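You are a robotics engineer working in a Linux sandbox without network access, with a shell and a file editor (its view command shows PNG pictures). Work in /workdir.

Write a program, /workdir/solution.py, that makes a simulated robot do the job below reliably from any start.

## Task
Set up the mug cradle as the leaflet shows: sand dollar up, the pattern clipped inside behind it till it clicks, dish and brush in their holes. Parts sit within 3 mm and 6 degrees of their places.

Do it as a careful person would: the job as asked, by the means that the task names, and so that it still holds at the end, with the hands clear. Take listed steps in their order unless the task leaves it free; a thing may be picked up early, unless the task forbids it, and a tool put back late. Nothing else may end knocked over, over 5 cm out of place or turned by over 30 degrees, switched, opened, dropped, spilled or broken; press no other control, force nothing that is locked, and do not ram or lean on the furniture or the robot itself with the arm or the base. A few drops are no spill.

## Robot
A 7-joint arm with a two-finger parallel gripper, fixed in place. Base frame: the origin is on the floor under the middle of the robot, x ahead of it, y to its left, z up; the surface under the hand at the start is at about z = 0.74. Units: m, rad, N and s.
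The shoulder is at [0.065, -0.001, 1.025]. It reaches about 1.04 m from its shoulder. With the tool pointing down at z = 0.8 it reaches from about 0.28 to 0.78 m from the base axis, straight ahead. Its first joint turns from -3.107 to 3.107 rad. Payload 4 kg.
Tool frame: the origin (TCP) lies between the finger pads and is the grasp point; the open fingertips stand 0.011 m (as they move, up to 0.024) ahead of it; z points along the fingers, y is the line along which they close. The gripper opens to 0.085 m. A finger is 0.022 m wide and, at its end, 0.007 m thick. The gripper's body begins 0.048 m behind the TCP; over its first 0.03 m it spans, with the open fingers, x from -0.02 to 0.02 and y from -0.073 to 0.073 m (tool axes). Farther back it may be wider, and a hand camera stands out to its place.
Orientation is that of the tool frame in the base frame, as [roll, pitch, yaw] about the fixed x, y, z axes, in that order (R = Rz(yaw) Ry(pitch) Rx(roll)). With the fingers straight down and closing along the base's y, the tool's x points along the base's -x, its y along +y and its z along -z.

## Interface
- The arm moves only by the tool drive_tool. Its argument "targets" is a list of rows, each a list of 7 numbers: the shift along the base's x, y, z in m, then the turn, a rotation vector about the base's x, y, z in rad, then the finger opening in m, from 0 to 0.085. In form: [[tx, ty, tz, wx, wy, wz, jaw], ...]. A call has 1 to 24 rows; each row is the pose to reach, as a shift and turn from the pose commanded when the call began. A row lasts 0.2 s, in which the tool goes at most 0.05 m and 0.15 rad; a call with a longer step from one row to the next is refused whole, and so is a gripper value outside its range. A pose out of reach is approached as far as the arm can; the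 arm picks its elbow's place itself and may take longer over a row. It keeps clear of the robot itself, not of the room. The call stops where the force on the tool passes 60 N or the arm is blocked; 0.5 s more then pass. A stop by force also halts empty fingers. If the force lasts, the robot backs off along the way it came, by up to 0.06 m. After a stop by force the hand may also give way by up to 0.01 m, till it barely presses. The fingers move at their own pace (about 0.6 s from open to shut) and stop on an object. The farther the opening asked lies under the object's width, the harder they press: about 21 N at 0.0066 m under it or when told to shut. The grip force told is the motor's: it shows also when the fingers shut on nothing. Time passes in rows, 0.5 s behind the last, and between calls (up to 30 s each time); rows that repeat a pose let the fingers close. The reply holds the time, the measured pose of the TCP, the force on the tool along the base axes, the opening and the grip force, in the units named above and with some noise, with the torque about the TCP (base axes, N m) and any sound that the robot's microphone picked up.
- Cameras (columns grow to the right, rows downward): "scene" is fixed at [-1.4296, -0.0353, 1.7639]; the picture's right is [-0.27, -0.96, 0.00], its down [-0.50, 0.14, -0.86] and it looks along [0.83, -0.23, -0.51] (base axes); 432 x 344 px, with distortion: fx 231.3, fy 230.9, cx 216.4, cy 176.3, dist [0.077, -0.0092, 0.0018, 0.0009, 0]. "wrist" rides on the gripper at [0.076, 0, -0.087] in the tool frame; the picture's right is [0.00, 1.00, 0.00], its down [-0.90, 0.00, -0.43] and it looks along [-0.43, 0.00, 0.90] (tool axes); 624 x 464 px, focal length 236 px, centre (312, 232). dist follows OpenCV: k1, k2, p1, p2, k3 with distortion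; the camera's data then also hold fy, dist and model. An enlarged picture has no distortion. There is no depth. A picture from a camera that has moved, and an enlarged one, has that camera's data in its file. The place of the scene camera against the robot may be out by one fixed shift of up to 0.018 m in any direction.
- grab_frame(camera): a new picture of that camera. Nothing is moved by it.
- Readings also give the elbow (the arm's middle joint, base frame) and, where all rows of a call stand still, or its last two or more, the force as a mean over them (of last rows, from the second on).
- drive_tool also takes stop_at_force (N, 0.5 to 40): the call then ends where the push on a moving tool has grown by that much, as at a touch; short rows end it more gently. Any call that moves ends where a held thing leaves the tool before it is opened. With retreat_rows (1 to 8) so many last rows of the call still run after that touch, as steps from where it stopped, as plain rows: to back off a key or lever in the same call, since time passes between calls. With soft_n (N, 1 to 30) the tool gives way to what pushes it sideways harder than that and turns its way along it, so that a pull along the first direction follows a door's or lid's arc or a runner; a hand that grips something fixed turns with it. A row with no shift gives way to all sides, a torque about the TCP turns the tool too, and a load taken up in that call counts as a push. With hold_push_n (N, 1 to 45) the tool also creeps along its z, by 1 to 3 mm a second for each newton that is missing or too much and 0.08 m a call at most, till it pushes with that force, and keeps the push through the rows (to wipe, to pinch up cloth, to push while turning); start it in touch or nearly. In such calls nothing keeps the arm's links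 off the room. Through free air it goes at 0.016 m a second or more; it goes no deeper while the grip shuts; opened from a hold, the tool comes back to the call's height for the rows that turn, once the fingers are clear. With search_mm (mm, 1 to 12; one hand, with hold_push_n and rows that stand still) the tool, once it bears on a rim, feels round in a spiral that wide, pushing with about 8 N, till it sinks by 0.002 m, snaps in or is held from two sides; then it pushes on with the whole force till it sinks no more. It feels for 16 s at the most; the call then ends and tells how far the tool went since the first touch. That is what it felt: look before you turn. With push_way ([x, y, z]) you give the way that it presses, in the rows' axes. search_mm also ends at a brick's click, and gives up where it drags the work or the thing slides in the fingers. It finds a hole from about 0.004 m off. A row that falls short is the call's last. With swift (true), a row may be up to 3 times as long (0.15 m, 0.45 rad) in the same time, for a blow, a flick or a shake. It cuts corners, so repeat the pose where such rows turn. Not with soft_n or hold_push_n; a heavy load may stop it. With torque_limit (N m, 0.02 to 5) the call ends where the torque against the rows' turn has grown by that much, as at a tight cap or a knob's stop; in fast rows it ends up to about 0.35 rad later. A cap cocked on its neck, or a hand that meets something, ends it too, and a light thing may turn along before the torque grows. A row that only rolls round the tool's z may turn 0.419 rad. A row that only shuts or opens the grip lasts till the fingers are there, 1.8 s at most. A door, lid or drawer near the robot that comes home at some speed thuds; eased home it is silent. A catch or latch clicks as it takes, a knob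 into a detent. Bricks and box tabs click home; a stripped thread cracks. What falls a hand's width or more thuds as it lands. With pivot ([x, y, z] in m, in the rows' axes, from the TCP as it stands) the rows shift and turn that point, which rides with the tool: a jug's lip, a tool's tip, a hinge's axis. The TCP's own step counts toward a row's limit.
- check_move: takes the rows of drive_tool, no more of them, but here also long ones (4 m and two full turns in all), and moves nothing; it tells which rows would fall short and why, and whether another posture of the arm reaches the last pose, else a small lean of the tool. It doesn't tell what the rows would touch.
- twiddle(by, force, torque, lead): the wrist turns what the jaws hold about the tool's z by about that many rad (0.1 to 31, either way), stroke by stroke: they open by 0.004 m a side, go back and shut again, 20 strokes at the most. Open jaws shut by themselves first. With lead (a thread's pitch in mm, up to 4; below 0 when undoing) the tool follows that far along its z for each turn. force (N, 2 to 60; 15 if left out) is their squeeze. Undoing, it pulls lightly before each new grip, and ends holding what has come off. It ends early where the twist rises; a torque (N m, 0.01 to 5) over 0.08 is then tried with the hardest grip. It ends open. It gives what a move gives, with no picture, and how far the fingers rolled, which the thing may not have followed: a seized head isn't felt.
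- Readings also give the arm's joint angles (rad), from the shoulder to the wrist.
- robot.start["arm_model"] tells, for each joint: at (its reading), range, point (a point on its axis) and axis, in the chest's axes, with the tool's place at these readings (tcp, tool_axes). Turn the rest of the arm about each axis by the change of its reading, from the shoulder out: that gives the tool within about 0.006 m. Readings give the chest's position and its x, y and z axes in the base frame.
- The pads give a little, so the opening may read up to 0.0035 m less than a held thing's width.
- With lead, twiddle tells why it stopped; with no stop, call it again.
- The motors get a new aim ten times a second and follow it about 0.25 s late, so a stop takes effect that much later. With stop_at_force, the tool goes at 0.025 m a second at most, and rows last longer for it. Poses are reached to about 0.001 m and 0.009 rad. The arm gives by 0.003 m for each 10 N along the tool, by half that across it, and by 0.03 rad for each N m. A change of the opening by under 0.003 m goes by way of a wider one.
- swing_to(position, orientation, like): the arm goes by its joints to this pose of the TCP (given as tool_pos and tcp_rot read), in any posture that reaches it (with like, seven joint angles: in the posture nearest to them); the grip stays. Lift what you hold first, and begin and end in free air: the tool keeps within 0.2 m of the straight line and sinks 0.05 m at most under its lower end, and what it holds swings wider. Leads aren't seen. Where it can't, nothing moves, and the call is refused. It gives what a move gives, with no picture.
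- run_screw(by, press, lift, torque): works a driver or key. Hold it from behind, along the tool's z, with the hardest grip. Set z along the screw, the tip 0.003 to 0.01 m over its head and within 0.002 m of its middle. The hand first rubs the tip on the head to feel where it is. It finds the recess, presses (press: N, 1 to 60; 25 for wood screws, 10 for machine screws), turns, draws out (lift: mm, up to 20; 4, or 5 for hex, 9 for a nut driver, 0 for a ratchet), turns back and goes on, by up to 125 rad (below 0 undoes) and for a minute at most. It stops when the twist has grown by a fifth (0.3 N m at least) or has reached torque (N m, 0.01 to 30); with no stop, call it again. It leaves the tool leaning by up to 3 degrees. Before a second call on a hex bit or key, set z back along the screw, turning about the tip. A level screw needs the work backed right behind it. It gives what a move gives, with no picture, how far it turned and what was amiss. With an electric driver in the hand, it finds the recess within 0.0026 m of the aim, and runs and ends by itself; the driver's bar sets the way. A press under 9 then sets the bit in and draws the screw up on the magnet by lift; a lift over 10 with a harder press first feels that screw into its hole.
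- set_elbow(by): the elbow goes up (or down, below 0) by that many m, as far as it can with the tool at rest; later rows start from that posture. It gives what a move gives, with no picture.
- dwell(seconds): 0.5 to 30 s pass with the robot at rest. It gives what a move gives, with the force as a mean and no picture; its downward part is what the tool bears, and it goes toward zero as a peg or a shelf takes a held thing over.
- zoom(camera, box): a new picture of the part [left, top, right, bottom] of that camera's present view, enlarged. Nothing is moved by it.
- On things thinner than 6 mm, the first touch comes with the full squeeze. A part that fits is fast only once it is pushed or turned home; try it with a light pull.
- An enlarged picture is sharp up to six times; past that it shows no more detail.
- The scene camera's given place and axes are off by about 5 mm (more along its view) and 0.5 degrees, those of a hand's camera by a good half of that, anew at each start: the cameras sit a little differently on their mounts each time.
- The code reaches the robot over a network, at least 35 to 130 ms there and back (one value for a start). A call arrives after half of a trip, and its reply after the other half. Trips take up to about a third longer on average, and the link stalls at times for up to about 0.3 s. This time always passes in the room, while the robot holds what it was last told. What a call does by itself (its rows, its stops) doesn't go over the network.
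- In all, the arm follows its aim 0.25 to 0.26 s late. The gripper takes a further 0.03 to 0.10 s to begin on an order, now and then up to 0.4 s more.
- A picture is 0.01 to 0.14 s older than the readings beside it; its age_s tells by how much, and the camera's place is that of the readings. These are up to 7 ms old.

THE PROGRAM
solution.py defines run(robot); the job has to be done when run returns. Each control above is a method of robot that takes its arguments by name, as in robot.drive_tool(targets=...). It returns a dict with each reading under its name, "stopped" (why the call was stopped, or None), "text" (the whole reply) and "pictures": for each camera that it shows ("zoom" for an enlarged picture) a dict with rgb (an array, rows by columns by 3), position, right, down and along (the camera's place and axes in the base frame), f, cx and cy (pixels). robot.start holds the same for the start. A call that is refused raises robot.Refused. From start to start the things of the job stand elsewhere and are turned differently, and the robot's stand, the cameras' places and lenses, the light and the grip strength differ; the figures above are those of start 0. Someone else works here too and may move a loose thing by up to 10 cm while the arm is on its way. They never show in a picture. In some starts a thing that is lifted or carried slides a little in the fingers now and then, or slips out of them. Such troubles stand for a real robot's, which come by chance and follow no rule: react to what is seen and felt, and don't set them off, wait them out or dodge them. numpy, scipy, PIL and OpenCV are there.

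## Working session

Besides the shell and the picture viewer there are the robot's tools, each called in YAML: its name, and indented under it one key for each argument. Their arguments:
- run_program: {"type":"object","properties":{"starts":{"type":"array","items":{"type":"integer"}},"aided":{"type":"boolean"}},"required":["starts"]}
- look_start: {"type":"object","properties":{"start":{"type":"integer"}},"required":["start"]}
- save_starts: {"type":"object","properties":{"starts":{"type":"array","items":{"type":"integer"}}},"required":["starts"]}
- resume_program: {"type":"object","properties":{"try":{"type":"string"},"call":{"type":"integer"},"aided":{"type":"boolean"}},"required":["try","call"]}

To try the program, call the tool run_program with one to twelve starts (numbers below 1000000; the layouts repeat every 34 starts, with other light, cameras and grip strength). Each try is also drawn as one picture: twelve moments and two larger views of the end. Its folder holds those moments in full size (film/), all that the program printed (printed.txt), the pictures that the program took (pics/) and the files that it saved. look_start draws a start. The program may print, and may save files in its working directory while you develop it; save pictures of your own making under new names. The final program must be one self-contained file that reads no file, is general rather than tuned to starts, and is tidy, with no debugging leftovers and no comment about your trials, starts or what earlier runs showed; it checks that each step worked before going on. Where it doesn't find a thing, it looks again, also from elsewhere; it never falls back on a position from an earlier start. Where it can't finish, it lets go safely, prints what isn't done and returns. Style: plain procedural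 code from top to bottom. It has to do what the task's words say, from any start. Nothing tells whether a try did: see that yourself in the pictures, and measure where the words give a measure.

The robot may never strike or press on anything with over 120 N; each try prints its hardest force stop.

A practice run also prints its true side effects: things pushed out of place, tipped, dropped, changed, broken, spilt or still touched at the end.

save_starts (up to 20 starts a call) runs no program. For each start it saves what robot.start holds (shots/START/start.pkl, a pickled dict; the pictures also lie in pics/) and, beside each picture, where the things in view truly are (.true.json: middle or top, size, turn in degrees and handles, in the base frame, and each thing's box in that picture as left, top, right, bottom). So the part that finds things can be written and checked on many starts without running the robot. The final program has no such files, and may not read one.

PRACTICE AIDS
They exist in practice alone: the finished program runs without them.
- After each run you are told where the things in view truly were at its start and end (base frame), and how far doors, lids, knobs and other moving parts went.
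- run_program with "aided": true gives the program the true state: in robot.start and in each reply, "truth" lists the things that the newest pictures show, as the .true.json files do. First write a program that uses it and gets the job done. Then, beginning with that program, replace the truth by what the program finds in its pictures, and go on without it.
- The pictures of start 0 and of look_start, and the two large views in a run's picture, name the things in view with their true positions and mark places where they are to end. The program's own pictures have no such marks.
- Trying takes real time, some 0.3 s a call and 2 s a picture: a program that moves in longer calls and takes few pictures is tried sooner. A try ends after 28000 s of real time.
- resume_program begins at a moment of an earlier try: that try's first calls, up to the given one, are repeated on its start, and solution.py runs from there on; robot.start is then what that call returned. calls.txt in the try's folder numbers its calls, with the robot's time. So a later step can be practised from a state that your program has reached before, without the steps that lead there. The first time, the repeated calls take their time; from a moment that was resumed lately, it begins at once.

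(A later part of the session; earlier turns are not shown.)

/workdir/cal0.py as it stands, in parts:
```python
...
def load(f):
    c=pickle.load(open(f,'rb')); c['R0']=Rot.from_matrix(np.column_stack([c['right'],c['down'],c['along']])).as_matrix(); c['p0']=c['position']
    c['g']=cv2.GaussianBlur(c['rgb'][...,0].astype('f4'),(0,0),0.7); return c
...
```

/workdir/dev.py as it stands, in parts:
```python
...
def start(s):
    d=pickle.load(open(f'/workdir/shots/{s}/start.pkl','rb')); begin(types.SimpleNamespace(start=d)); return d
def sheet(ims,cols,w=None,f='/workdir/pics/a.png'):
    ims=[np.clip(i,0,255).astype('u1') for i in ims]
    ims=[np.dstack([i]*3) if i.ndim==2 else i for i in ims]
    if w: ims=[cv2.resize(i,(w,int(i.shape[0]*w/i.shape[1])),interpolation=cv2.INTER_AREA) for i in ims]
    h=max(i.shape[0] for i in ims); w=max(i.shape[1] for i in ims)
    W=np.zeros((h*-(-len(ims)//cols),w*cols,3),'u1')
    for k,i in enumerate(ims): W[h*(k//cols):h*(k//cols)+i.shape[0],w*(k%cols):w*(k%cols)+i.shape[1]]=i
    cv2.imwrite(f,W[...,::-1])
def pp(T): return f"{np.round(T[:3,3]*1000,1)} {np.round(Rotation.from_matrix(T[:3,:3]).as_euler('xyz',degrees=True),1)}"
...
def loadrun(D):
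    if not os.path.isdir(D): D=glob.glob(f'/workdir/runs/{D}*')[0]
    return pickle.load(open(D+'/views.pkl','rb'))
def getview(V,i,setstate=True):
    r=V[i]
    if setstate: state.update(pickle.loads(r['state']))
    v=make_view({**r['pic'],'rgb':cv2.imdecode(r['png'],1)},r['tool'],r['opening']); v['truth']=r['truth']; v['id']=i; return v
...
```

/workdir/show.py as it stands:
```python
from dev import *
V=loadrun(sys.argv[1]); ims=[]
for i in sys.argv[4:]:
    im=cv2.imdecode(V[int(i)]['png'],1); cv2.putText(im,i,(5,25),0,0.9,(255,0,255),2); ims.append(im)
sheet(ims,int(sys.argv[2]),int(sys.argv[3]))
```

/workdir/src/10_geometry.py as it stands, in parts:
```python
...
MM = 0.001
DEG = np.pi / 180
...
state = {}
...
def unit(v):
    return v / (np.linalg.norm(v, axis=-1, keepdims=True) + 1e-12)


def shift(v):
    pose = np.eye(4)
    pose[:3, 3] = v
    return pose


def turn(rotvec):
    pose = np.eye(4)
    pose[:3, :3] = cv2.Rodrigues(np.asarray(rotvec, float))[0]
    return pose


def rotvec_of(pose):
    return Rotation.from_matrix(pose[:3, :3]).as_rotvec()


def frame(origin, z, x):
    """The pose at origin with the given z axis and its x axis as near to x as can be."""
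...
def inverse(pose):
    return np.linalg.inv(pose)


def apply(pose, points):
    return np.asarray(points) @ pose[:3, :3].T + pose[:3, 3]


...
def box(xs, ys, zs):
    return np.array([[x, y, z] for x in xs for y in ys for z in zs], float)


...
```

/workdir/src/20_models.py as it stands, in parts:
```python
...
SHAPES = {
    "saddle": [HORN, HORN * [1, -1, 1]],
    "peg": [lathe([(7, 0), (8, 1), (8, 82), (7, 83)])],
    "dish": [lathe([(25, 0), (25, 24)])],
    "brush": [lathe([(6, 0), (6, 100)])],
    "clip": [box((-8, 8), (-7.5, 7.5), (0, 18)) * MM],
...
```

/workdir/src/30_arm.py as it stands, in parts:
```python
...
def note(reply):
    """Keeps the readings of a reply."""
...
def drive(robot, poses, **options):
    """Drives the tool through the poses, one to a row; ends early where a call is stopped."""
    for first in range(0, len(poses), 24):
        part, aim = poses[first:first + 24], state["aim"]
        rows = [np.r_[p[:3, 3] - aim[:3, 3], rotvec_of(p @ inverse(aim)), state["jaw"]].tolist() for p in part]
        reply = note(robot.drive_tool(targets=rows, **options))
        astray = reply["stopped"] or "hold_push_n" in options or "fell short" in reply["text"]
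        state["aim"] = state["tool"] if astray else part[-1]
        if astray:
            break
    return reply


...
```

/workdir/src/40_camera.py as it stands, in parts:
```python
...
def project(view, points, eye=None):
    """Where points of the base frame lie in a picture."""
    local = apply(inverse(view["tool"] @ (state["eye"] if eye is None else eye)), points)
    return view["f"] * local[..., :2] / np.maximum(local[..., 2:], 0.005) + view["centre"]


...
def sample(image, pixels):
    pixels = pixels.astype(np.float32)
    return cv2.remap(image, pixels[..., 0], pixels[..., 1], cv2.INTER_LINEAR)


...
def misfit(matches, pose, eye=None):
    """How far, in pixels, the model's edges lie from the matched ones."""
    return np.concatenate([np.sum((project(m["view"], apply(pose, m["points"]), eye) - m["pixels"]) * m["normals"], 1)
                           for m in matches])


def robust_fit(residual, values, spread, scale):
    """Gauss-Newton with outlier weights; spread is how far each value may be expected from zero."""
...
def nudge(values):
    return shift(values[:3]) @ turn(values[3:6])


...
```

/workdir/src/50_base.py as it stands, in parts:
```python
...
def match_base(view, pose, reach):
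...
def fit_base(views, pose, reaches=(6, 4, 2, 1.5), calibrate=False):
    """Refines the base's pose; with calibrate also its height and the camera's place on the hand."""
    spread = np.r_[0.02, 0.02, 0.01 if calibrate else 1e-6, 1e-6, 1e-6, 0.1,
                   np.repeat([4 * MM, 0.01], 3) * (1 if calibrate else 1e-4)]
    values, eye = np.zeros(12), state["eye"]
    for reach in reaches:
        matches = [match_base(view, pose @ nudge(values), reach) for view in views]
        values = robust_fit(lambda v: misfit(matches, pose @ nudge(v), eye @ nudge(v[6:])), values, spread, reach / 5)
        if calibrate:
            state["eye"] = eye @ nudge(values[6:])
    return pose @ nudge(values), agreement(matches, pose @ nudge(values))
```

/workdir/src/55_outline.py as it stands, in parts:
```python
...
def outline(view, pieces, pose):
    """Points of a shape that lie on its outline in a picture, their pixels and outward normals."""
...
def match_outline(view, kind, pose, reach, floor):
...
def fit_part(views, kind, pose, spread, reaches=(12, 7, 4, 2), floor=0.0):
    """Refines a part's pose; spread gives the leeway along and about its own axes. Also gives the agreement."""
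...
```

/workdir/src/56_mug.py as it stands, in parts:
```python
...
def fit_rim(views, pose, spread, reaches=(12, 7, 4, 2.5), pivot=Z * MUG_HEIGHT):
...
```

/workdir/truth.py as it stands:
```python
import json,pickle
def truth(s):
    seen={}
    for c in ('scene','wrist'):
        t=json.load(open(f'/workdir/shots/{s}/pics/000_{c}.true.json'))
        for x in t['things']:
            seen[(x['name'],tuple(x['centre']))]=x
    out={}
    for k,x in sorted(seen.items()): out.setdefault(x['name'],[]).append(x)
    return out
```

```bash
cd /workdir && sed -i 's/"fell short" in/"out of reach" in/' src/30_arm.py && cat > t.py <<'E'
from dev import *
for s in (0,6,7,10,11,24):
  V=loadrun(f'016_start{s}'); ids=[1,4,5,7,8]
  E0=pickle.loads(V[0]['state'])['eye']
  D=[]
  for r in V:
      p=r['pic']; d=inverse(E0)@inverse(r['tool'])@frame(p['position'],p['along'],np.array(p['right'])); D.append(np.r_[d[:3,3],rotvec_of(d)]*1e3)
  print(s,'cam-vs-tool mean',np.mean(D,0),'sd',np.std(D,0))
  for mode in (0,1):
    vs=[getview(V,i) for i in ids]; B0=state['base']
    if mode:
        for v in vs:
            p=V[v['id']]['pic']; v['tool']=frame(p['position'],p['along'],np.array(p['right']))@inverse(E0)
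    B,a=fit_base(vs,B0,(14,10,7,4,2,1.5),True); d=inverse(E0)@state['eye']
    R=[]
    for v in vs:
        b,_=fit_base([v],B,(4,2,1.5)); R.append((inverse(B)@b)[:2,3]*1e3)
    print('  ',mode,pp(inverse(B0)@B),d[:3,3]*1e3,rotvec_of(d)*1000,round(a,2),'rms',np.std(R).round(2))
E
python3 t.py; python3 show.py 016_start10 4 470 0 2 3 5 6 9 10 11 12 13 4 8
```

```text
0 cam-vs-tool mean [ 1.38 -0.52 -0.14  3.38 -2.64 -2.12] sd [0.21 0.49 0.33 1.03 1.24 0.96]
   0 [-0.3  0.1 -0.1] [-0.  -0.   0.3] [ 0.62  2.17 -2.44] [-1.47 -0.63  0.22] 0.99 rms 0.13
   1 [-0.6  1.5 -1.3] [-0.   0.   0.2] [ 0.08  2.95 -0.35] [-3.12  1.92  3.6 ] 1.0 rms 0.03
6 cam-vs-tool mean [-1.14  0.53  0.3  -0.02 -1.45 -1.12] sd [0.23 0.35 0.16 0.59 0.53 0.76]
   0 [ 0.6  0.3 -0.1] [ 0. -0.  0.] [ 2.4  -2.35  6.11] [ 4.16 -3.51  1.26] 0.99 rms 0.15
   1 [-0.1 -0.3 -1.8] [ 0. -0. -0.] [ 3.09 -1.74  7.85] [ 6.63 -2.29  3.46] 1.0 rms 0.1
7 cam-vs-tool mean [-0.63  1.43  0.73  0.74  0.58  0.11] sd [0.46 0.39 0.16 0.48 0.71 0.5 ]
   0 [ 0.2 -0.5 -2.1] [ 0.  -0.  -0.1] [0.55 1.46 2.27] [ 2.19 -3.4  -6.43] 0.99 rms 0.1
   1 [ 0.1 -1.5 -1.8] [ 0.   0.  -0.1] [1.06 0.93 1.14] [ 1.46 -4.57 -6.22] 1.0 rms 0.08
10 cam-vs-tool mean [-0.23 -1.12 -0.35  0.63  1.77 -0.16] sd [0.39 0.21 0.17 0.67 0.43 0.52]
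   0 [ 0.1 -0.8 -1.8] [ 0. -0. -0.] [-1.21 -2.81 -2.15] [-0.23 -1.83  3.15] 1.0 rms 0.05
   1 [ 0.4 -0.2 -2.1] [ 0. -0.  0.] [-0.6  -2.08 -1.34] [-0.23 -3.55  2.56] 1.0 rms 0.03
11 cam-vs-tool mean [-0.73 -0.13  0.07 -0.42  0.6   1.36] sd [0.23 0.22 0.21 0.65 0.81 0.31]
   0 [ 0.1 -0.6 -0.8] [-0.   0.  -0.4] [-4.78  2.09  0.64] [-0.48 -0.49  9.46] 0.99 rms 0.05
   1 [-0.3 -0.3 -1.6] [-0.  -0.  -0.4] [-3.9   2.65  1.49] [ 0.61 -1.6   7.52] 0.99 rms 0.03
24 cam-vs-tool mean [ 0.13  1.24  0.25 -0.12 -1.    0.42] sd [0.3  0.16 0.14 0.6  0.63 0.81]
   0 [ 0.9 -0.1 -2.3] [ 0. -0.  0.] [-1.48 -0.53 -2.45] [ 0.95 -3.6   0.02] 1.0 rms 0.11
   1 [ 0.8 -0.7 -0.5] [ 0. -0. -0.] [-1.85 -1.82 -4.23] [ 0.17 -2.94 -0.39] 1.0 rms 0.04
```

View /workdir/pics/a.png

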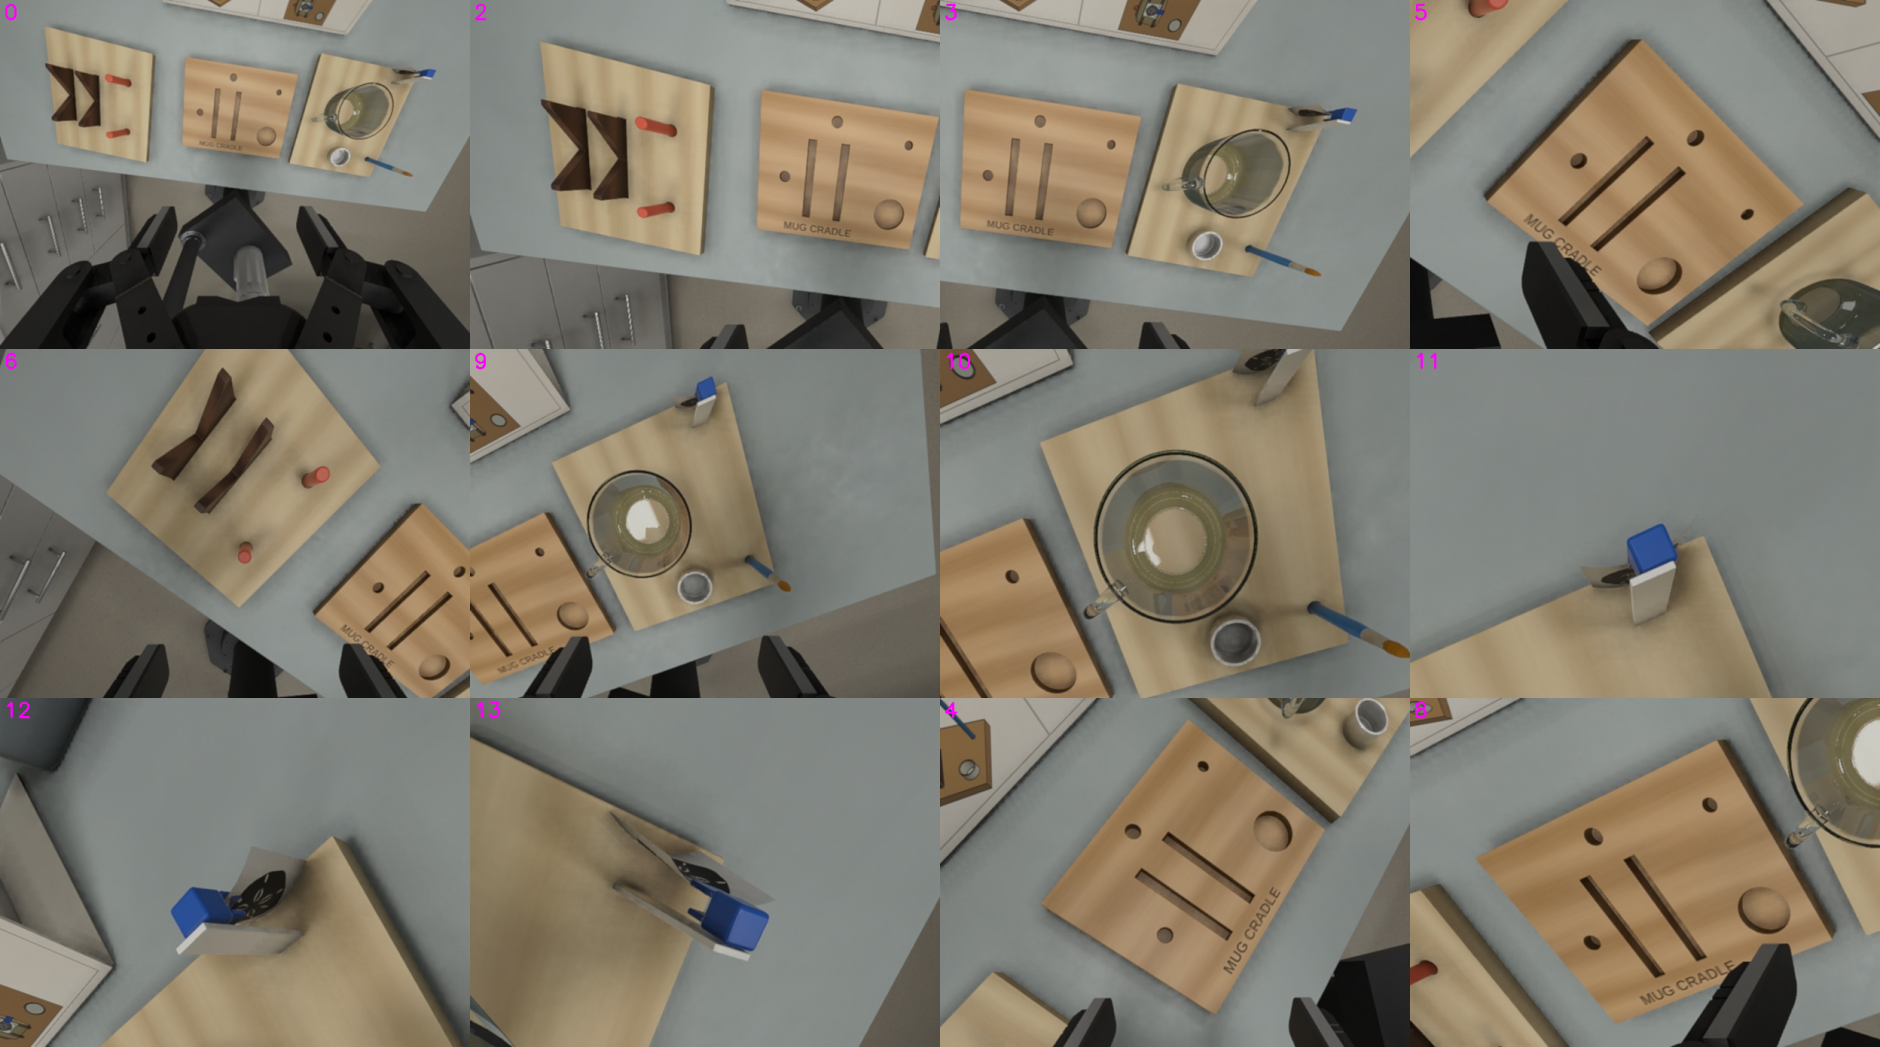

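```bash
cd /workdir && cat > t.py <<'E'
from dev import *
from scipy.optimize import least_squares
for s in (0,6,7,10,11,24):
  V=loadrun(f'016_start{s}'); ids=[1,4,5,7,8]
  d0=pickle.load(open(f'shots/{s}/start.pkl','rb')); note(d0); p=d0['pictures']['wrist']
  cam=lambda p: frame(p['position'],p['along'],np.array(p['right']))
  P=[(state['tool'],cam(p))]+[(r['tool'],cam(r['pic'])) for r in V]
  E0=pickle.loads(V[0]['state'])['eye']
  def bias(T,x): return shift(T[:3,3]+x[:3])@turn(x[3:6])@shift(-T[:3,3])@T
  def res(x):
      o=[]
      for T,C in P: d=inverse(bias(T,x)@E0@nudge(x[6:]))@C; o.append(np.r_[d[:3,3],0.2*rotvec_of(d)])
      return np.r_[np.ravel(o),0.03*x]*1e3
  r=least_squares(res,np.zeros(12)); print(s,'bias',r.x[:6]*1e3,'sd',r.fun[:-12].reshape(-1,6).std(0))
  for mode in (0,1):
   for free in ('','f','r','fr'):
    vs=[getview(V,i) for i in ids]; B0=state['base']
    if mode:
        for v in vs: v['tool']=cam(V[v['id']]['pic'])@inverse(E0)
    B,a=fit_base(vs,B0,(14,10,7,4,2,1.5),True); E=state['eye']; ms=[match_base(v,B,1.5) for v in vs]
    def f(x):
        return misfit([{**m,'view':{**m['view'],'f':m['view']['f']*(1+x[12]),'tool':bias(m['view']['tool'],np.r_[0,0,0,x[13:16]])}} for m in ms],B@nudge(x),E@nudge(x[6:]))
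    sp=np.r_[.02,.02,.01,1e-6,1e-6,.1,[.004]*3,[.01]*3,.01 if 'f' in free else 1e-6,[.003 if 'r' in free else 1e-6]*3]
    x=robust_fit(f,np.zeros(16),sp,0.3); print('  ',mode,free.ljust(2),(inverse(B0)@B@nudge(x))[:3,3]*1e3,x[12:]*1e3,np.median(abs(f(x))).round(3))
E
python3 t.py; python3 show.py 016_start7 4 470 0 6 9 10 11 12 13 3
```

```text
0 bias [ 0.69 -0.6   0.    1.98 -1.44  2.28] sd [0.1  0.16 0.19 0.1  0.09 0.11]
   0    [-0.34  0.14 -0.06] [-0.  0. -0. -0.] 0.169
   0 f  [-0.3   0.13 -0.22] [-2.16  0.   -0.   -0.  ] 0.161
   0 r  [-0.69  0.13 -0.15] [ 0.    0.71 -2.09 -1.75] 0.142
   0 fr [-0.76  0.11 -0.1 ] [ 1.21  0.97 -2.29 -1.69] 0.141
   1    [-0.62  1.46 -1.32] [ 0. -0.  0. -0.] 0.146
   1 f  [-0.66  1.46 -1.17] [ 2.03 -0.    0.   -0.  ] 0.145
   1 r  [-0.36  1.39 -1.23] [ 0.   -0.44  1.36  0.19] 0.14
   1 fr [-0.37  1.39 -1.22] [ 0.28 -0.38  1.31  0.19] 0.14
6 bias [-0.61  0.42  0.32  0.68  0.35  0.22] sd [0.18 0.15 0.14 0.11 0.09 0.14]
   0    [ 0.57  0.25 -0.07] [-0.  0. -0. -0.] 0.26
   0 f  [ 0.57  0.25 -0.08] [-0.29  0.   -0.   -0.  ] 0.255
   0 r  [ 0.52  0.31 -0.07] [-0.   -0.58 -1.18 -5.15] 0.251
   0 fr [ 0.52  0.27 -0.07] [-0.58 -0.76 -1.06 -5.21] 0.249
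   1    [-0.14 -0.32 -1.92] [-0.  0. -0. -0.] 0.26
   1 f  [-0.15 -0.32 -1.89] [-2.77  0.   -0.   -0.  ] 0.257
   1 r  [-0.06 -0.02 -1.96] [-0.    0.55 -1.62 -1.2 ] 0.258
   1 fr [-0.05 -0.17 -1.92] [-1.86  0.01 -1.12 -1.13] 0.262
7 bias [-0.95  0.18  0.29 -0.17 -0.21 -0.78] sd [0.12 0.19 0.09 0.08 0.14 0.1 ]
   0    [ 0.19 -0.51 -2.1 ] [ 0. -0.  0.  0.] 0.224
   0 f  [ 0.17 -0.49 -1.97] [2.44 0.   0.   0.  ] 0.223
   0 r  [ 0.26 -0.75 -2.12] [0.   0.52 1.55 3.2 ] 0.227
   0 fr [ 0.2  -0.63 -2.05] [1.59 0.77 1.02 3.25] 0.224
   1    [ 0.06 -1.49 -1.79] [-0.  0. -0. -0.] 0.225
   1 f  [ 0.08 -1.5  -1.85] [-1.35  0.   -0.   -0.  ] 0.225
   1 r  [-0.1  -1.38 -1.8 ] [-0.    0.14 -0.93 -2.5 ] 0.212
   1 fr [-0.1  -1.39 -1.8 ] [-0.12  0.13 -0.89 -2.5 ] 0.212
10 bias [ 0.66  0.37  0.25 -0.92 -0.75 -0.02] sd [0.12 0.13 0.11 0.06 0.07 0.12]
   0    [ 0.06 -0.74 -1.77] [-0.  0. -0.  0.] 0.208
   0 f  [ 0.06 -0.74 -1.79] [-1.01  0.   -0.    0.  ] 0.205
   0 r  [ 0.02 -0.58 -1.8 ] [ 0.    0.95 -0.16  1.15] 0.195
   0 fr [ 0.01 -0.55 -1.79] [ 0.37  1.06 -0.24  1.15] 0.195
   1    [ 0.44 -0.24 -2.12] [-0.  0.  0. -0.] 0.202
   1 f  [ 0.44 -0.25 -2.15] [-0.99  0.    0.   -0.  ] 0.203
   1 r  [ 0.26 -0.18 -2.11] [-0.    0.81  0.36  0.01] 0.204
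   1 fr [ 0.27 -0.26 -2.14] [-1.04  0.49  0.58 -0.06] 0.204
11 bias [-0.22  0.37  0.16 -0.84  0.05  0.64] sd [0.16 0.12 0.13 0.11 0.11 0.08]
   0    [ 0.08 -0.57 -0.79] [0. 0. 0. 0.] 0.148
   0 f  [ 0.08 -0.57 -0.76] [ 0.68  0.   -0.    0.  ] 0.147
   0 r  [ 0.13 -0.53 -0.8 ] [0.   0.68 0.78 2.56] 0.147
   0 fr [ 0.2  -0.55 -0.79] [1.32 0.97 0.52 2.45] 0.143
   1    [-0.33 -0.32 -1.65] [ 0.  0.  0. -0.] 0.157
   1 f  [-0.33 -0.32 -1.64] [ 0.37  0.    0.   -0.  ] 0.156
   1 r  [-0.22 -0.13 -1.66] [ 0.    0.63  0.28 -1.07] 0.152
   1 fr [-0.15 -0.15 -1.64] [ 1.24  0.91  0.06 -1.11] 0.151
24 bias [-0.56 -0.21  0.33  0.68  0.05  0.23] sd [0.09 0.11 0.15 0.11 0.1  0.16]
   0    [ 0.86 -0.13 -2.27] [ 0.  0.  0. -0.] 0.152
   0 f  [ 0.84 -0.13 -2.21] [ 0.6  0.  -0.  -0. ] 0.152
   0 r  [ 0.76 -0.35 -2.31] [ 0.    0.61 -0.03 -1.94] 0.144
   0 fr [ 0.62 -0.31 -2.2 ] [ 2.13  1.01 -0.5  -1.86] 0.142
   1    [ 0.8  -0.71 -0.5 ] [ 0. -0. -0.  0.] 0.135
   1 f  [ 0.79 -0.71 -0.43] [ 0.72  0.   -0.    0.  ] 0.139
   1 r  [ 0.8  -0.62 -0.52] [0.   0.14 0.12 1.89] 0.13
   1 fr [ 0.71 -0.6  -0.45] [ 1.46  0.4  -0.24  1.78] 0.133
```

View /workdir/pics/a.png

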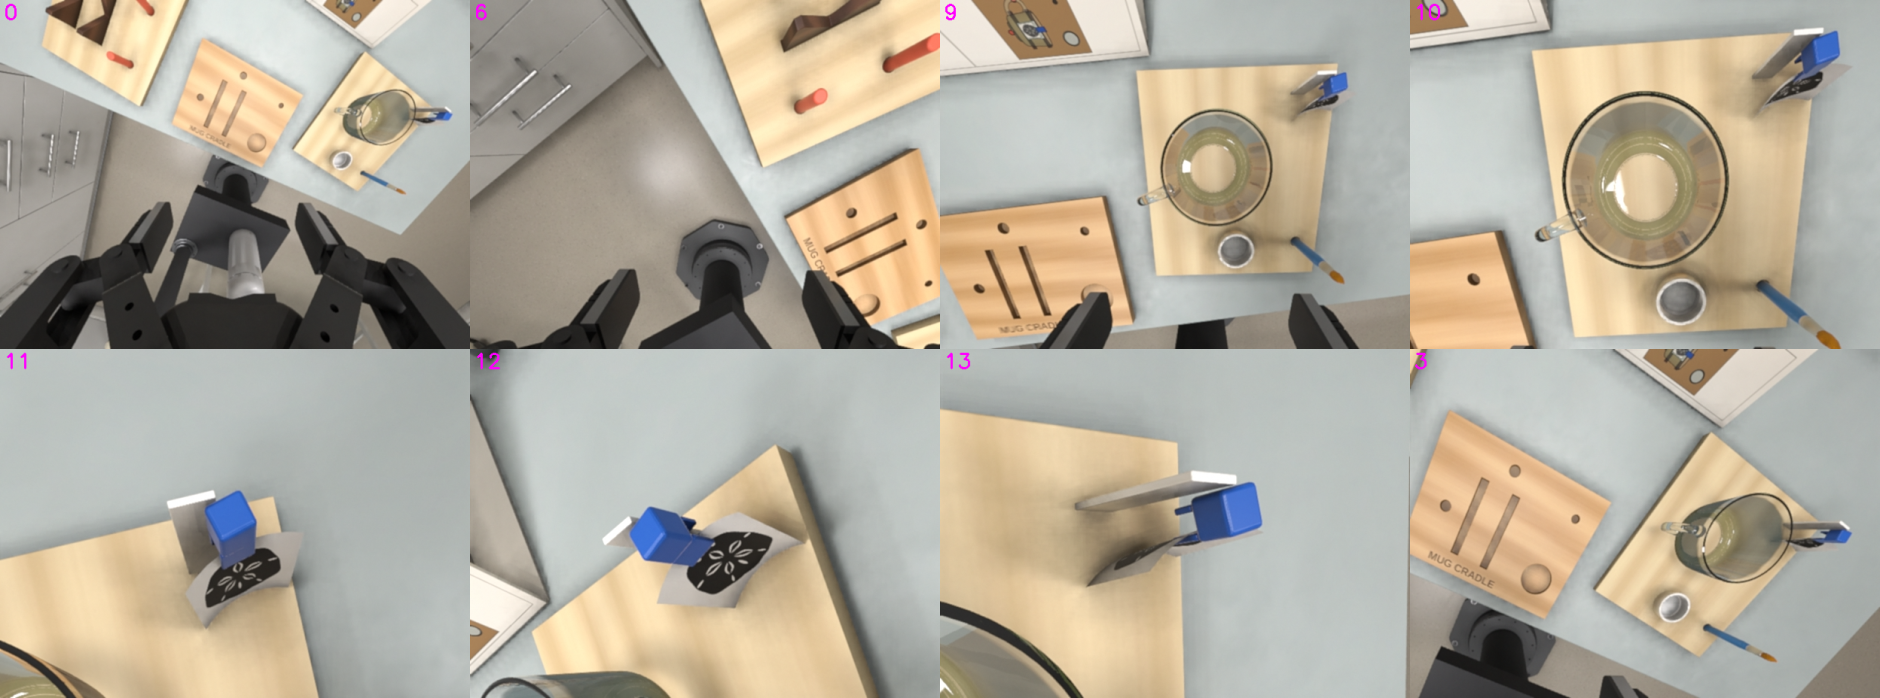

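```bash
cd /workdir && sed -i 's/0.01 if calibrate else 1e-6/0.1 * MM if calibrate else 1e-6/' src/50_base.py && cat > t.py <<'E'
from dev import *
for s in (0,6,7,10,11,24):
  V=loadrun(f'016_start{s}'); ref=None
  for ids in ([1,4,5,7,8],[1,5,8],[1,4,7],[1,4,8]):
    vs=[getview(V,i) for i in ids]; B0=state['base']; E0=state['eye']
    B,a=fit_base(vs,B0,(14,10,7,4,2,1.5),True); E=state['eye']
    if ref is None: ref=E
    P=np.array([[0,0,0],[0,0,.1],[0.05,0.1,.15]])
    print(s,ids,pp(inverse(B0)@B),((apply(E@inverse(ref),P)-P)*1e3).ravel())
E
python3 t.py
```

```text
0 [1, 4, 5, 7, 8] [-0.4  0.1 -0. ] [-0.  -0.   0.3] [-0.  0. -0. -0.  0. -0. -0.  0. -0.]
0 [1, 5, 8] [ 0.3  1.2 -0. ] [ 0.  -0.   0.2] [-1.31  0.27  0.27 -1.23  0.36  0.27 -1.31  0.47  0.14]
0 [1, 4, 7] [-0.4  0.1  0. ] [-0.  -0.   0.3] [-0.1   0.2   0.28 -0.06  0.13  0.28  0.02  0.06  0.33]
0 [1, 4, 8] [-0.5  0.4 -0.1] [-0.  -0.   0.3] [0.42 0.11 0.05 0.33 0.13 0.05 0.27 0.15 0.07]
6 [1, 4, 5, 7, 8] [ 0.6  0.3 -0. ] [ 0. -0.  0.] [-0.  0.  0. -0.  0.  0. -0.  0.  0.]
6 [1, 5, 8] [-2.4 -0.3  0. ] [ 0.  -0.   0.3] [-0.71 -2.99 -0.   -0.65 -2.99 -0.   -0.14 -3.24 -0.03]
6 [1, 4, 7] [0.5 0.3 0. ] [-0.   0.   0.4] [-0.01  0.73 -0.02 -0.    0.54 -0.02  0.57  0.15  0.18]
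6 [1, 4, 8] [ 0.9  0.7 -0. ] [ 0. -0. -0.] [ 0.65 -0.49  0.05  0.6  -0.32  0.05  0.55 -0.23 -0.08]
7 [1, 4, 5, 7, 8] [-0.   0.  -0.1] [-0.  -0.  -0.1] [ 0.  0.  0.  0. -0.  0.  0.  0.  0.]
7 [1, 5, 8] [ 1.  0. -0.] [ 0.   0.  -0.2] [-1.8   1.3  -0.01 -1.48  1.23 -0.01 -1.54  1.3  -0.1 ]
7 [1, 4, 7] [-0. -0. -0.] [-0.  -0.  -0.1] [ 0.43 -0.19 -0.33  0.32 -0.12 -0.33  0.24 -0.08 -0.34]
7 [1, 4, 8] [-0.2 -0.1 -0. ] [-0.  0. -0.] [ 0.07 -0.22 -0.34  0.04 -0.19 -0.34  0.14 -0.23 -0.36]
10 [1, 4, 5, 7, 8] [ 0.  -0.3 -0.1] [-0. -0. -0.] [0. 0. 0. 0. 0. 0. 0. 0. 0.]
10 [1, 5, 8] [ 0.6 -1.2 -0. ] [ 0.  -0.  -0.1] [-1.79  0.53  0.1  -1.57  0.51  0.1  -1.54  0.54  0.01]
10 [1, 4, 7] [-0.  -0.2 -0. ] [-0. -0. -0.] [ 0.06 -0.06  0.1   0.06 -0.03  0.1   0.15 -0.06  0.07]
10 [1, 4, 8] [-0.  -0.4 -0.1] [-0.  0. -0.] [ 0.    0.16 -0.04 -0.02  0.12 -0.04  0.03  0.07  0.02]
11 [1, 4, 5, 7, 8] [ 0.3 -0.6 -0.1] [-0.   0.  -0.4] [ 0.  0.  0. -0.  0.  0. -0.  0.  0.]
11 [1, 5, 8] [-0.3 -1.1 -0. ] [-0.   0.  -0.5] [-1.03  0.79  0.   -0.88  0.76  0.   -0.94  0.81 -0.04]
11 [1, 4, 7] [ 0.3 -0.6  0. ] [-0.   0.  -0.5] [ 0.17 -0.28 -0.06  0.14 -0.19 -0.06 -0.05 -0.06 -0.13]
11 [1, 4, 8] [ 0.1 -0.6 -0. ] [ 0.   0.  -0.4] [ 0.07  0.25 -0.09  0.    0.21 -0.09  0.    0.18 -0.02]
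24 [1, 4, 5, 7, 8] [ 0.3 -0.  -0.3] [ 0. -0. -0.] [ 0. -0.  0.  0. -0.  0.  0.  0.  0.]
24 [1, 5, 8] [ 0.7 -3.4 -0. ] [ 0.  -0.   0.3] [-1.59 -3.11 -0.22 -1.36 -3.19 -0.22 -0.69 -3.51 -0.26]
24 [1, 4, 7] [ 0.3 -0.1 -0. ] [ 0.  -0.   0.2] [ 0.56  0.57 -0.17  0.43  0.37 -0.17  0.6   0.15  0.1 ]
24 [1, 4, 8] [-0.1 -0.4 -0. ] [-0. -0.  0.] [-0.2  -0.22 -0.04 -0.05 -0.33 -0.04  0.1  -0.42 -0.01]
```

```bash
cd /workdir && cat >> dev.py <<'E'
def calrun(s):
    V=loadrun(f'016_start{s}'); vs=[getview(V,i) for i in range(14)]
    B,a=fit_base([vs[i] for i in (1,4,5,7,8)],state['base'],(14,10,7,4,2,1.5),True); state['base']=B
    wood=apply(B,box(np.linspace(-0.12,0.12,20),np.linspace(-0.09,0.09,20),(0,)))
    state['gain']=(np.array([213,165,112])/np.median(sample(vs[1]['rgb'],project(vs[1],wood)[None])[0],0)).astype(np.float32)
    return vs
E
cat > t.py <<'E'
from dev import *
def rbox(a,b,h,r):
    d=unit(np.array([[i,j,k] for i in(0,1) for j in (0,1) for k in(0,1)][1:],float))
    return np.vstack([(np.array([a-r,b-r,h/2-r])+r*d)*s+[0,0,h/2] for s in box((-1,1),(-1,1),(-1,1))])*MM
ims=[]; R={}
for s in (7,10,0,24,11):
    vs=calrun(s); x=[x for x in vs[13]['truth'] if x['name']=='pattern clip'][0]; print(x,state['gain'])
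    C=shift([*x['centre'][:2],x['foot_top_z'][1]-0.0186])@turn(Z*x['yaw']*DEG)@shift([0,-.002 if x['tilt']>4 else -.004,0])@turn(-X*x['tilt']*DEG)
    for b in (7,7.3,7.6):
      for r in (1,1.5,2):
        SHAPES['clip']=[rbox(8,b,18,r),box((-7.5,7.5),(-6,-3.5),(0,-10))*MM,box((-7.5,7.5),(3.5,6),(0,-14))*MM]
        C2,a=fit_part(vs[11:14],'clip',C,[.003,.003,.003,.1,.1,.1],(16,12,7,4,3)); e=misfit([match_outline(v,'clip',C2,3,0) for v in vs[11:14]],C2); R.setdefault((b,r),[]).append(np.mean(np.minimum(abs(e),1)))
        if (b,r)==(7.3,1.5): Cb=C2; print(pp(C2),a); Sb=SHAPES['clip']
    if s==11: continue
    for v in vs[11:14]:
        im=cv2.resize(v['rgb'],None,fx=2,fy=2); SHAPES['clip']=Sb
        arc=np.linspace(-.56,.56,15)
        card=lambda z,R: np.c_[R*np.sin(arc),54.4-R*np.cos(arc),z+0*arc]*MM
        for p in np.vstack([project(v,apply(Cb,np.vstack([card(-8,52),card(-62,47.3)]))),outline(v,Sb,Cb)[1][::3]])*2+.5: cv2.circle(im,(int(p[0]*8),int(p[1]*8)),8,(255,0,0),-1,shift=3)
        c=np.clip((project(v,apply(Cb,[0,0,-0.015]))*2).astype(int),230,[1018,698]); ims.append(im[c[1]-230:c[1]+230,c[0]-230:c[0]+230])
for k in R: print(k,np.round(R[k],2))
sheet(ims,4)
E
python3 t.py
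```

```text
{'name': 'pattern clip', 'centre': [0.603, -0.228, 0.798], 'size': [0.056, 0.024, 0.08], 'yaw': 97.0, 'tilt': 2, 'foot_top_z': [0.757, 0.838]} [0.95 0.91 0.8 ]
[ 608.2 -226.9  819. ] [ 3.6  0.4 96.9] 0.7604617604617605
{'name': 'pattern clip', 'centre': [0.676, 0.243, 0.798], 'size': [0.056, 0.024, 0.08], 'yaw': -46.0, 'tilt': 2, 'foot_top_z': [0.757, 0.838]} [1.33 1.27 1.16]
[673.6 238.8 818.8] [  2.3  -6.2 -48.4] 0.4624113475177305
{'name': 'pattern clip', 'centre': [0.644, 0.212, 0.816], 'size': [0.056, 0.024, 0.08], 'yaw': -45.0, 'tilt': 6, 'foot_top_z': [0.775, 0.857]} [1.18 1.11 1.01]
[642.9 211.1 837.8] [ -4.2   0.1 -44.8] 0.767203513909224
{'name': 'pattern clip', 'centre': [0.748, 0.231, 0.816], 'size': [0.056, 0.024, 0.08], 'yaw': -51.0, 'tilt': 6, 'foot_top_z': [0.775, 0.857]} [0.94 0.89 0.85]
[746.9 229.9 837.7] [ -3.9  -0.3 -50.8] 0.6917510853835022
{'name': 'pattern clip', 'centre': [0.619, 0.254, 0.816], 'size': [0.056, 0.024, 0.08], 'yaw': -46.0, 'tilt': 6, 'foot_top_z': [0.775, 0.857]} [1.   0.99 0.94]
[618.  253.2 837.9] [ -3.6   0.1 -44.3] 0.683599419448476
(7, 1) [0.57 0.63 0.64 0.71 0.64]
(7, 1.5) [0.57 0.66 0.6  0.67 0.69]
(7, 2) [0.57 0.55 0.54 0.62 0.66]
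(7.3, 1) [0.54 0.6  0.64 0.64 0.69]
(7.3, 1.5) [0.53 0.6  0.59 0.61 0.67]
(7.3, 2) [0.53 0.52 0.53 0.54 0.62]
(7.6, 1) [0.53 0.58 0.65 0.69 0.69]
(7.6, 1.5) [0.56 0.59 0.67 0.69 0.67]
(7.6, 2) [0.54 0.55 0.57 0.62 0.62]
```

View /workdir/pics/a.png

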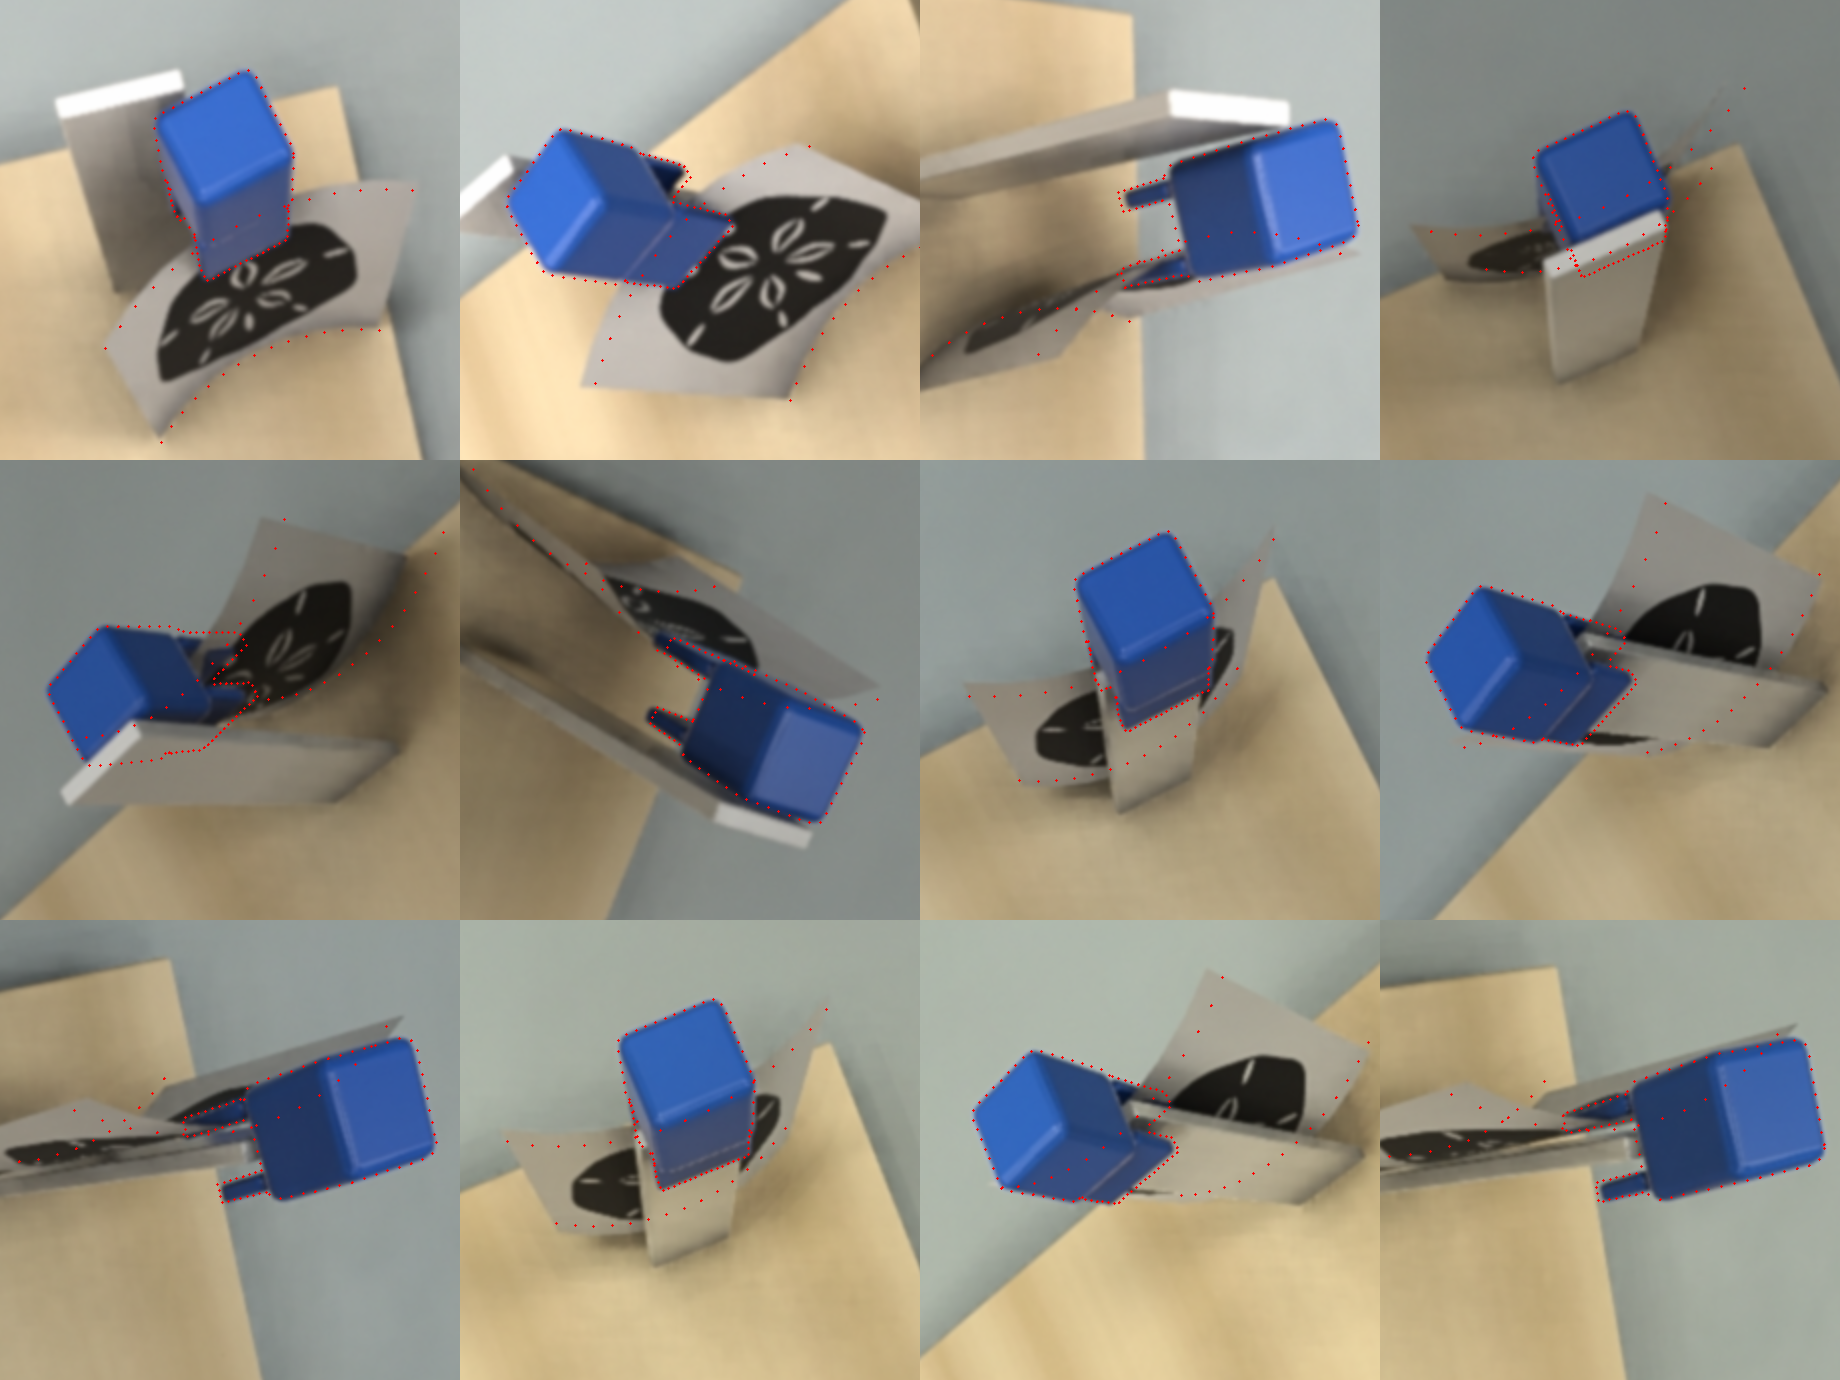

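```bash
cd /workdir && cat > t.py <<'E'
from dev import *
from scipy.optimize import least_squares
def rbox(a,b,h,r):
    d=unit(np.array([[i,j,k] for i in(0,1) for j in (0,1) for k in(0,1)][1:],float))
    return np.vstack([(np.array([a-r,b-r,h/2-r])+r*d)*s+[0,0,h/2] for s in box((-1,1),(-1,1),(-1,1))])*MM
def shape(p): return [rbox(*p[:4]),box((-p[4],p[4]),(p[5],p[6]),(1,-p[7]))*MM,box((-p[4],p[4]),(p[8],p[9]),(1,-p[10]))*MM]
p=np.array([8,7.3,18,2,7.3,-6,-3.5,10,3.5,6,13.])
D=[]
for s in (7,0,24,11):
    vs=calrun(s); x=[x for x in vs[13]['truth'] if x['name']=='pattern clip'][0]
    C=shift([*x['centre'][:2],x['foot_top_z'][1]-0.0186])@turn(Z*x['yaw']*DEG)@shift([0,-.002 if x['tilt']>4 else -.005,0])@turn(X*(-5.7 if x['tilt']>4 else 2)*DEG)
    D.append([vs[11:14],C,dict(state)])
def cost(p,refit=False):
    SHAPES['clip']=shape(p); c=0
    for d in D:
        state.update(d[2])
        if refit: d[1],a=fit_part(d[0],'clip',d[1],[.003,.003,.003,.0,.0,.1],(10,6,4,3))
        ms=[match_outline(v,'clip',d[1],4,0) for v in d[0]]; c+=np.mean(np.minimum(abs(misfit(ms,d[1])),2))
    return c/4
for step in (.5,.5,.25,.25,.12):
    c=cost(p,True)
    for i in range(len(p)):
        for sg in (1,-1):
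            q=p.copy(); q[i]+=sg*step; k=cost(q)
            if k<c: p,c=q,k; break
    print(p,c)
cost(p,True)
for d in D: state.update(d[2]); print(pp(d[1]),pp(fit_part(d[0],'clip',d[1],[.003,.003,.003,.1,.1,.1],(4,3))[0]))
pickle.dump((p,[d[1] for d in D]),open('clip.pkl','wb'))
ims=[]
u,z=np.meshgrid(np.arange(-35,35,1/6),np.arange(2,-68,-1/6))
for d,k in ((D[0],0),(D[0],1),(D[1],0),(D[1],1),(D[2],0),(D[2],1),(D[3],0),(D[3],1)):
    state.update(d[2]); R=51.4+z*0.0875; a=u/R
    im=sample(d[0][k]['rgb'],project(d[0][k],apply(d[1],np.stack([R*np.sin(a),54.4-R*np.cos(a),z],-1)*MM))); im[12::60,::2]=(255,0,0); im[::2,30::60]=(255,0,0); ims.append(im)
sheet(ims,4)
E
time python3 t.py
```

```text
[ 8.   7.3 18.   2.   7.3 -5.5 -3.5  9.5  3.5  6.5 13.5] 0.691741225924596
[ 8.   7.3 18.   2.   7.3 -5.5 -3.5  9.5  4.   6.5 14. ] 0.6161391691913967
[ 8.    7.3  18.    2.    7.55 -5.5  -3.25  9.25  3.75  6.5  14.25] 0.5629257086649052
[ 8.    7.3  18.    2.    7.55 -5.5  -3.25  9.25  4.    6.5  14.5 ] 0.539739174121084
[ 8.    7.42 17.88  2.    7.55 -5.5  -3.25  9.25  4.    6.38 14.62] 0.5153044421110922
[ 608.6 -226.9  819.3] [ 2.  -0.  97.2] [ 608.5 -226.9  819.4] [ 2.5  0.  97.2]
[642.7 210.9 838.1] [ -5.7   0.  -45. ] [642.7 210.9 838.1] [ -5.7   0.1 -45. ]
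[746.6 229.7 838. ] [ -5.7  -0.  -51.1] [746.6 229.7 838. ] [ -5.7  -0.1 -51.2]
[617.8 252.8 838.2] [ -5.7   0.1 -45.5] [617.8 252.9 838.2] [ -5.5   0.3 -45.4]
real	0m5.467s
user	0m5.291s
sys	0m0.192s
```

View /workdir/pics/a.png

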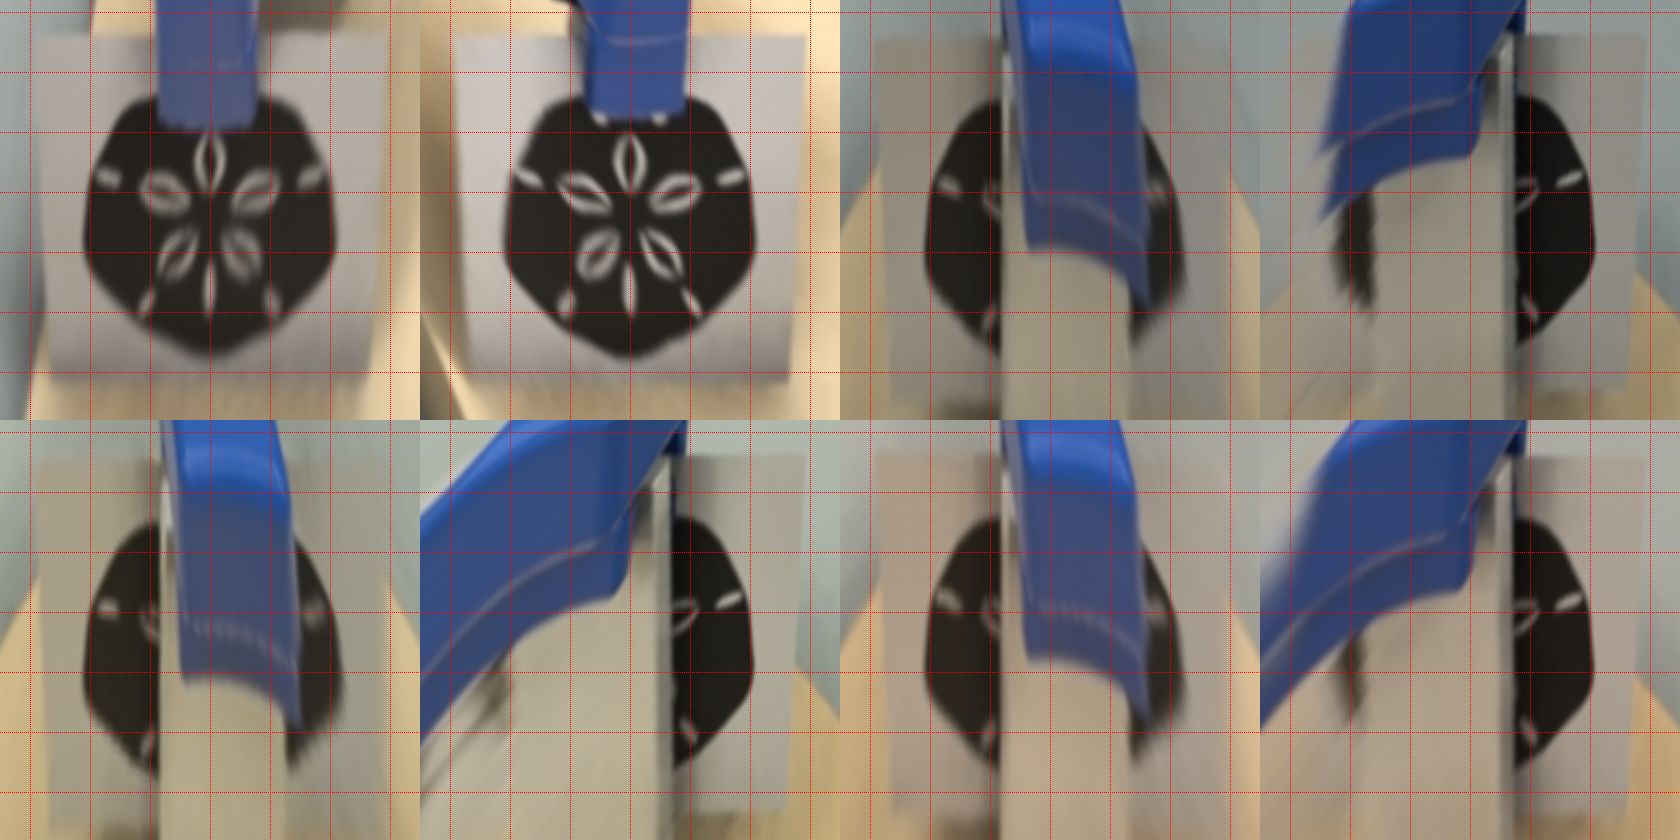

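```bash
cd /workdir && cat > t.py <<'E'
from dev import *
ims=[]
for s in (0,6,7,10,11,24):
    vs=calrun(s); M=state['seen']['mug']; M,a=fit_rim([vs[10]],M,[.005,.005,.0003,0,0,0]); print(s,pp(M),a)
    x,y=np.meshgrid(np.arange(40,110,1/4.4),np.arange(-20,20,1/4.4))
    for k in (10,9,3):
        im=sample(vs[k]['rgb'],project(vs[k],apply(M,np.stack([x,y,np.interp(x,[78,88,94],[84,73,58])],-1)*MM))); im[88,::3]=(255,0,0); im[::3,::44]=(255,0,0); ims.append(im)
sheet(ims,6,f='pics/b.png')
V=loadrun('008'); ims=[getview(V,i)['rgb'] for i in (0,3,6,7,8,11,12,13)]
sheet(ims,4,462); cv2.imwrite('pics/a.png',np.vstack([cv2.imread('pics/b.png')[:,:1848],cv2.imread('pics/a.png')]))
E
python3 t.py
```

```text
0 [507.9 225.1 757.8] [  0.  -0. 155.] 1.0
6 [567.6 222.8 757.9] [  0.   0. 155.] 1.0
7 [ 547.3 -100.3  757.8] [  0.  -0. 103.] 1.0
10 [528.7 255.2 757.8] [ -0.   0. 153.] 1.0
11 [483.8 269.  757.9] [ -0.   0. 154.] 1.0
24 [610.2 279.4 757.6] [ -0.   0. 113.] 1.0
```

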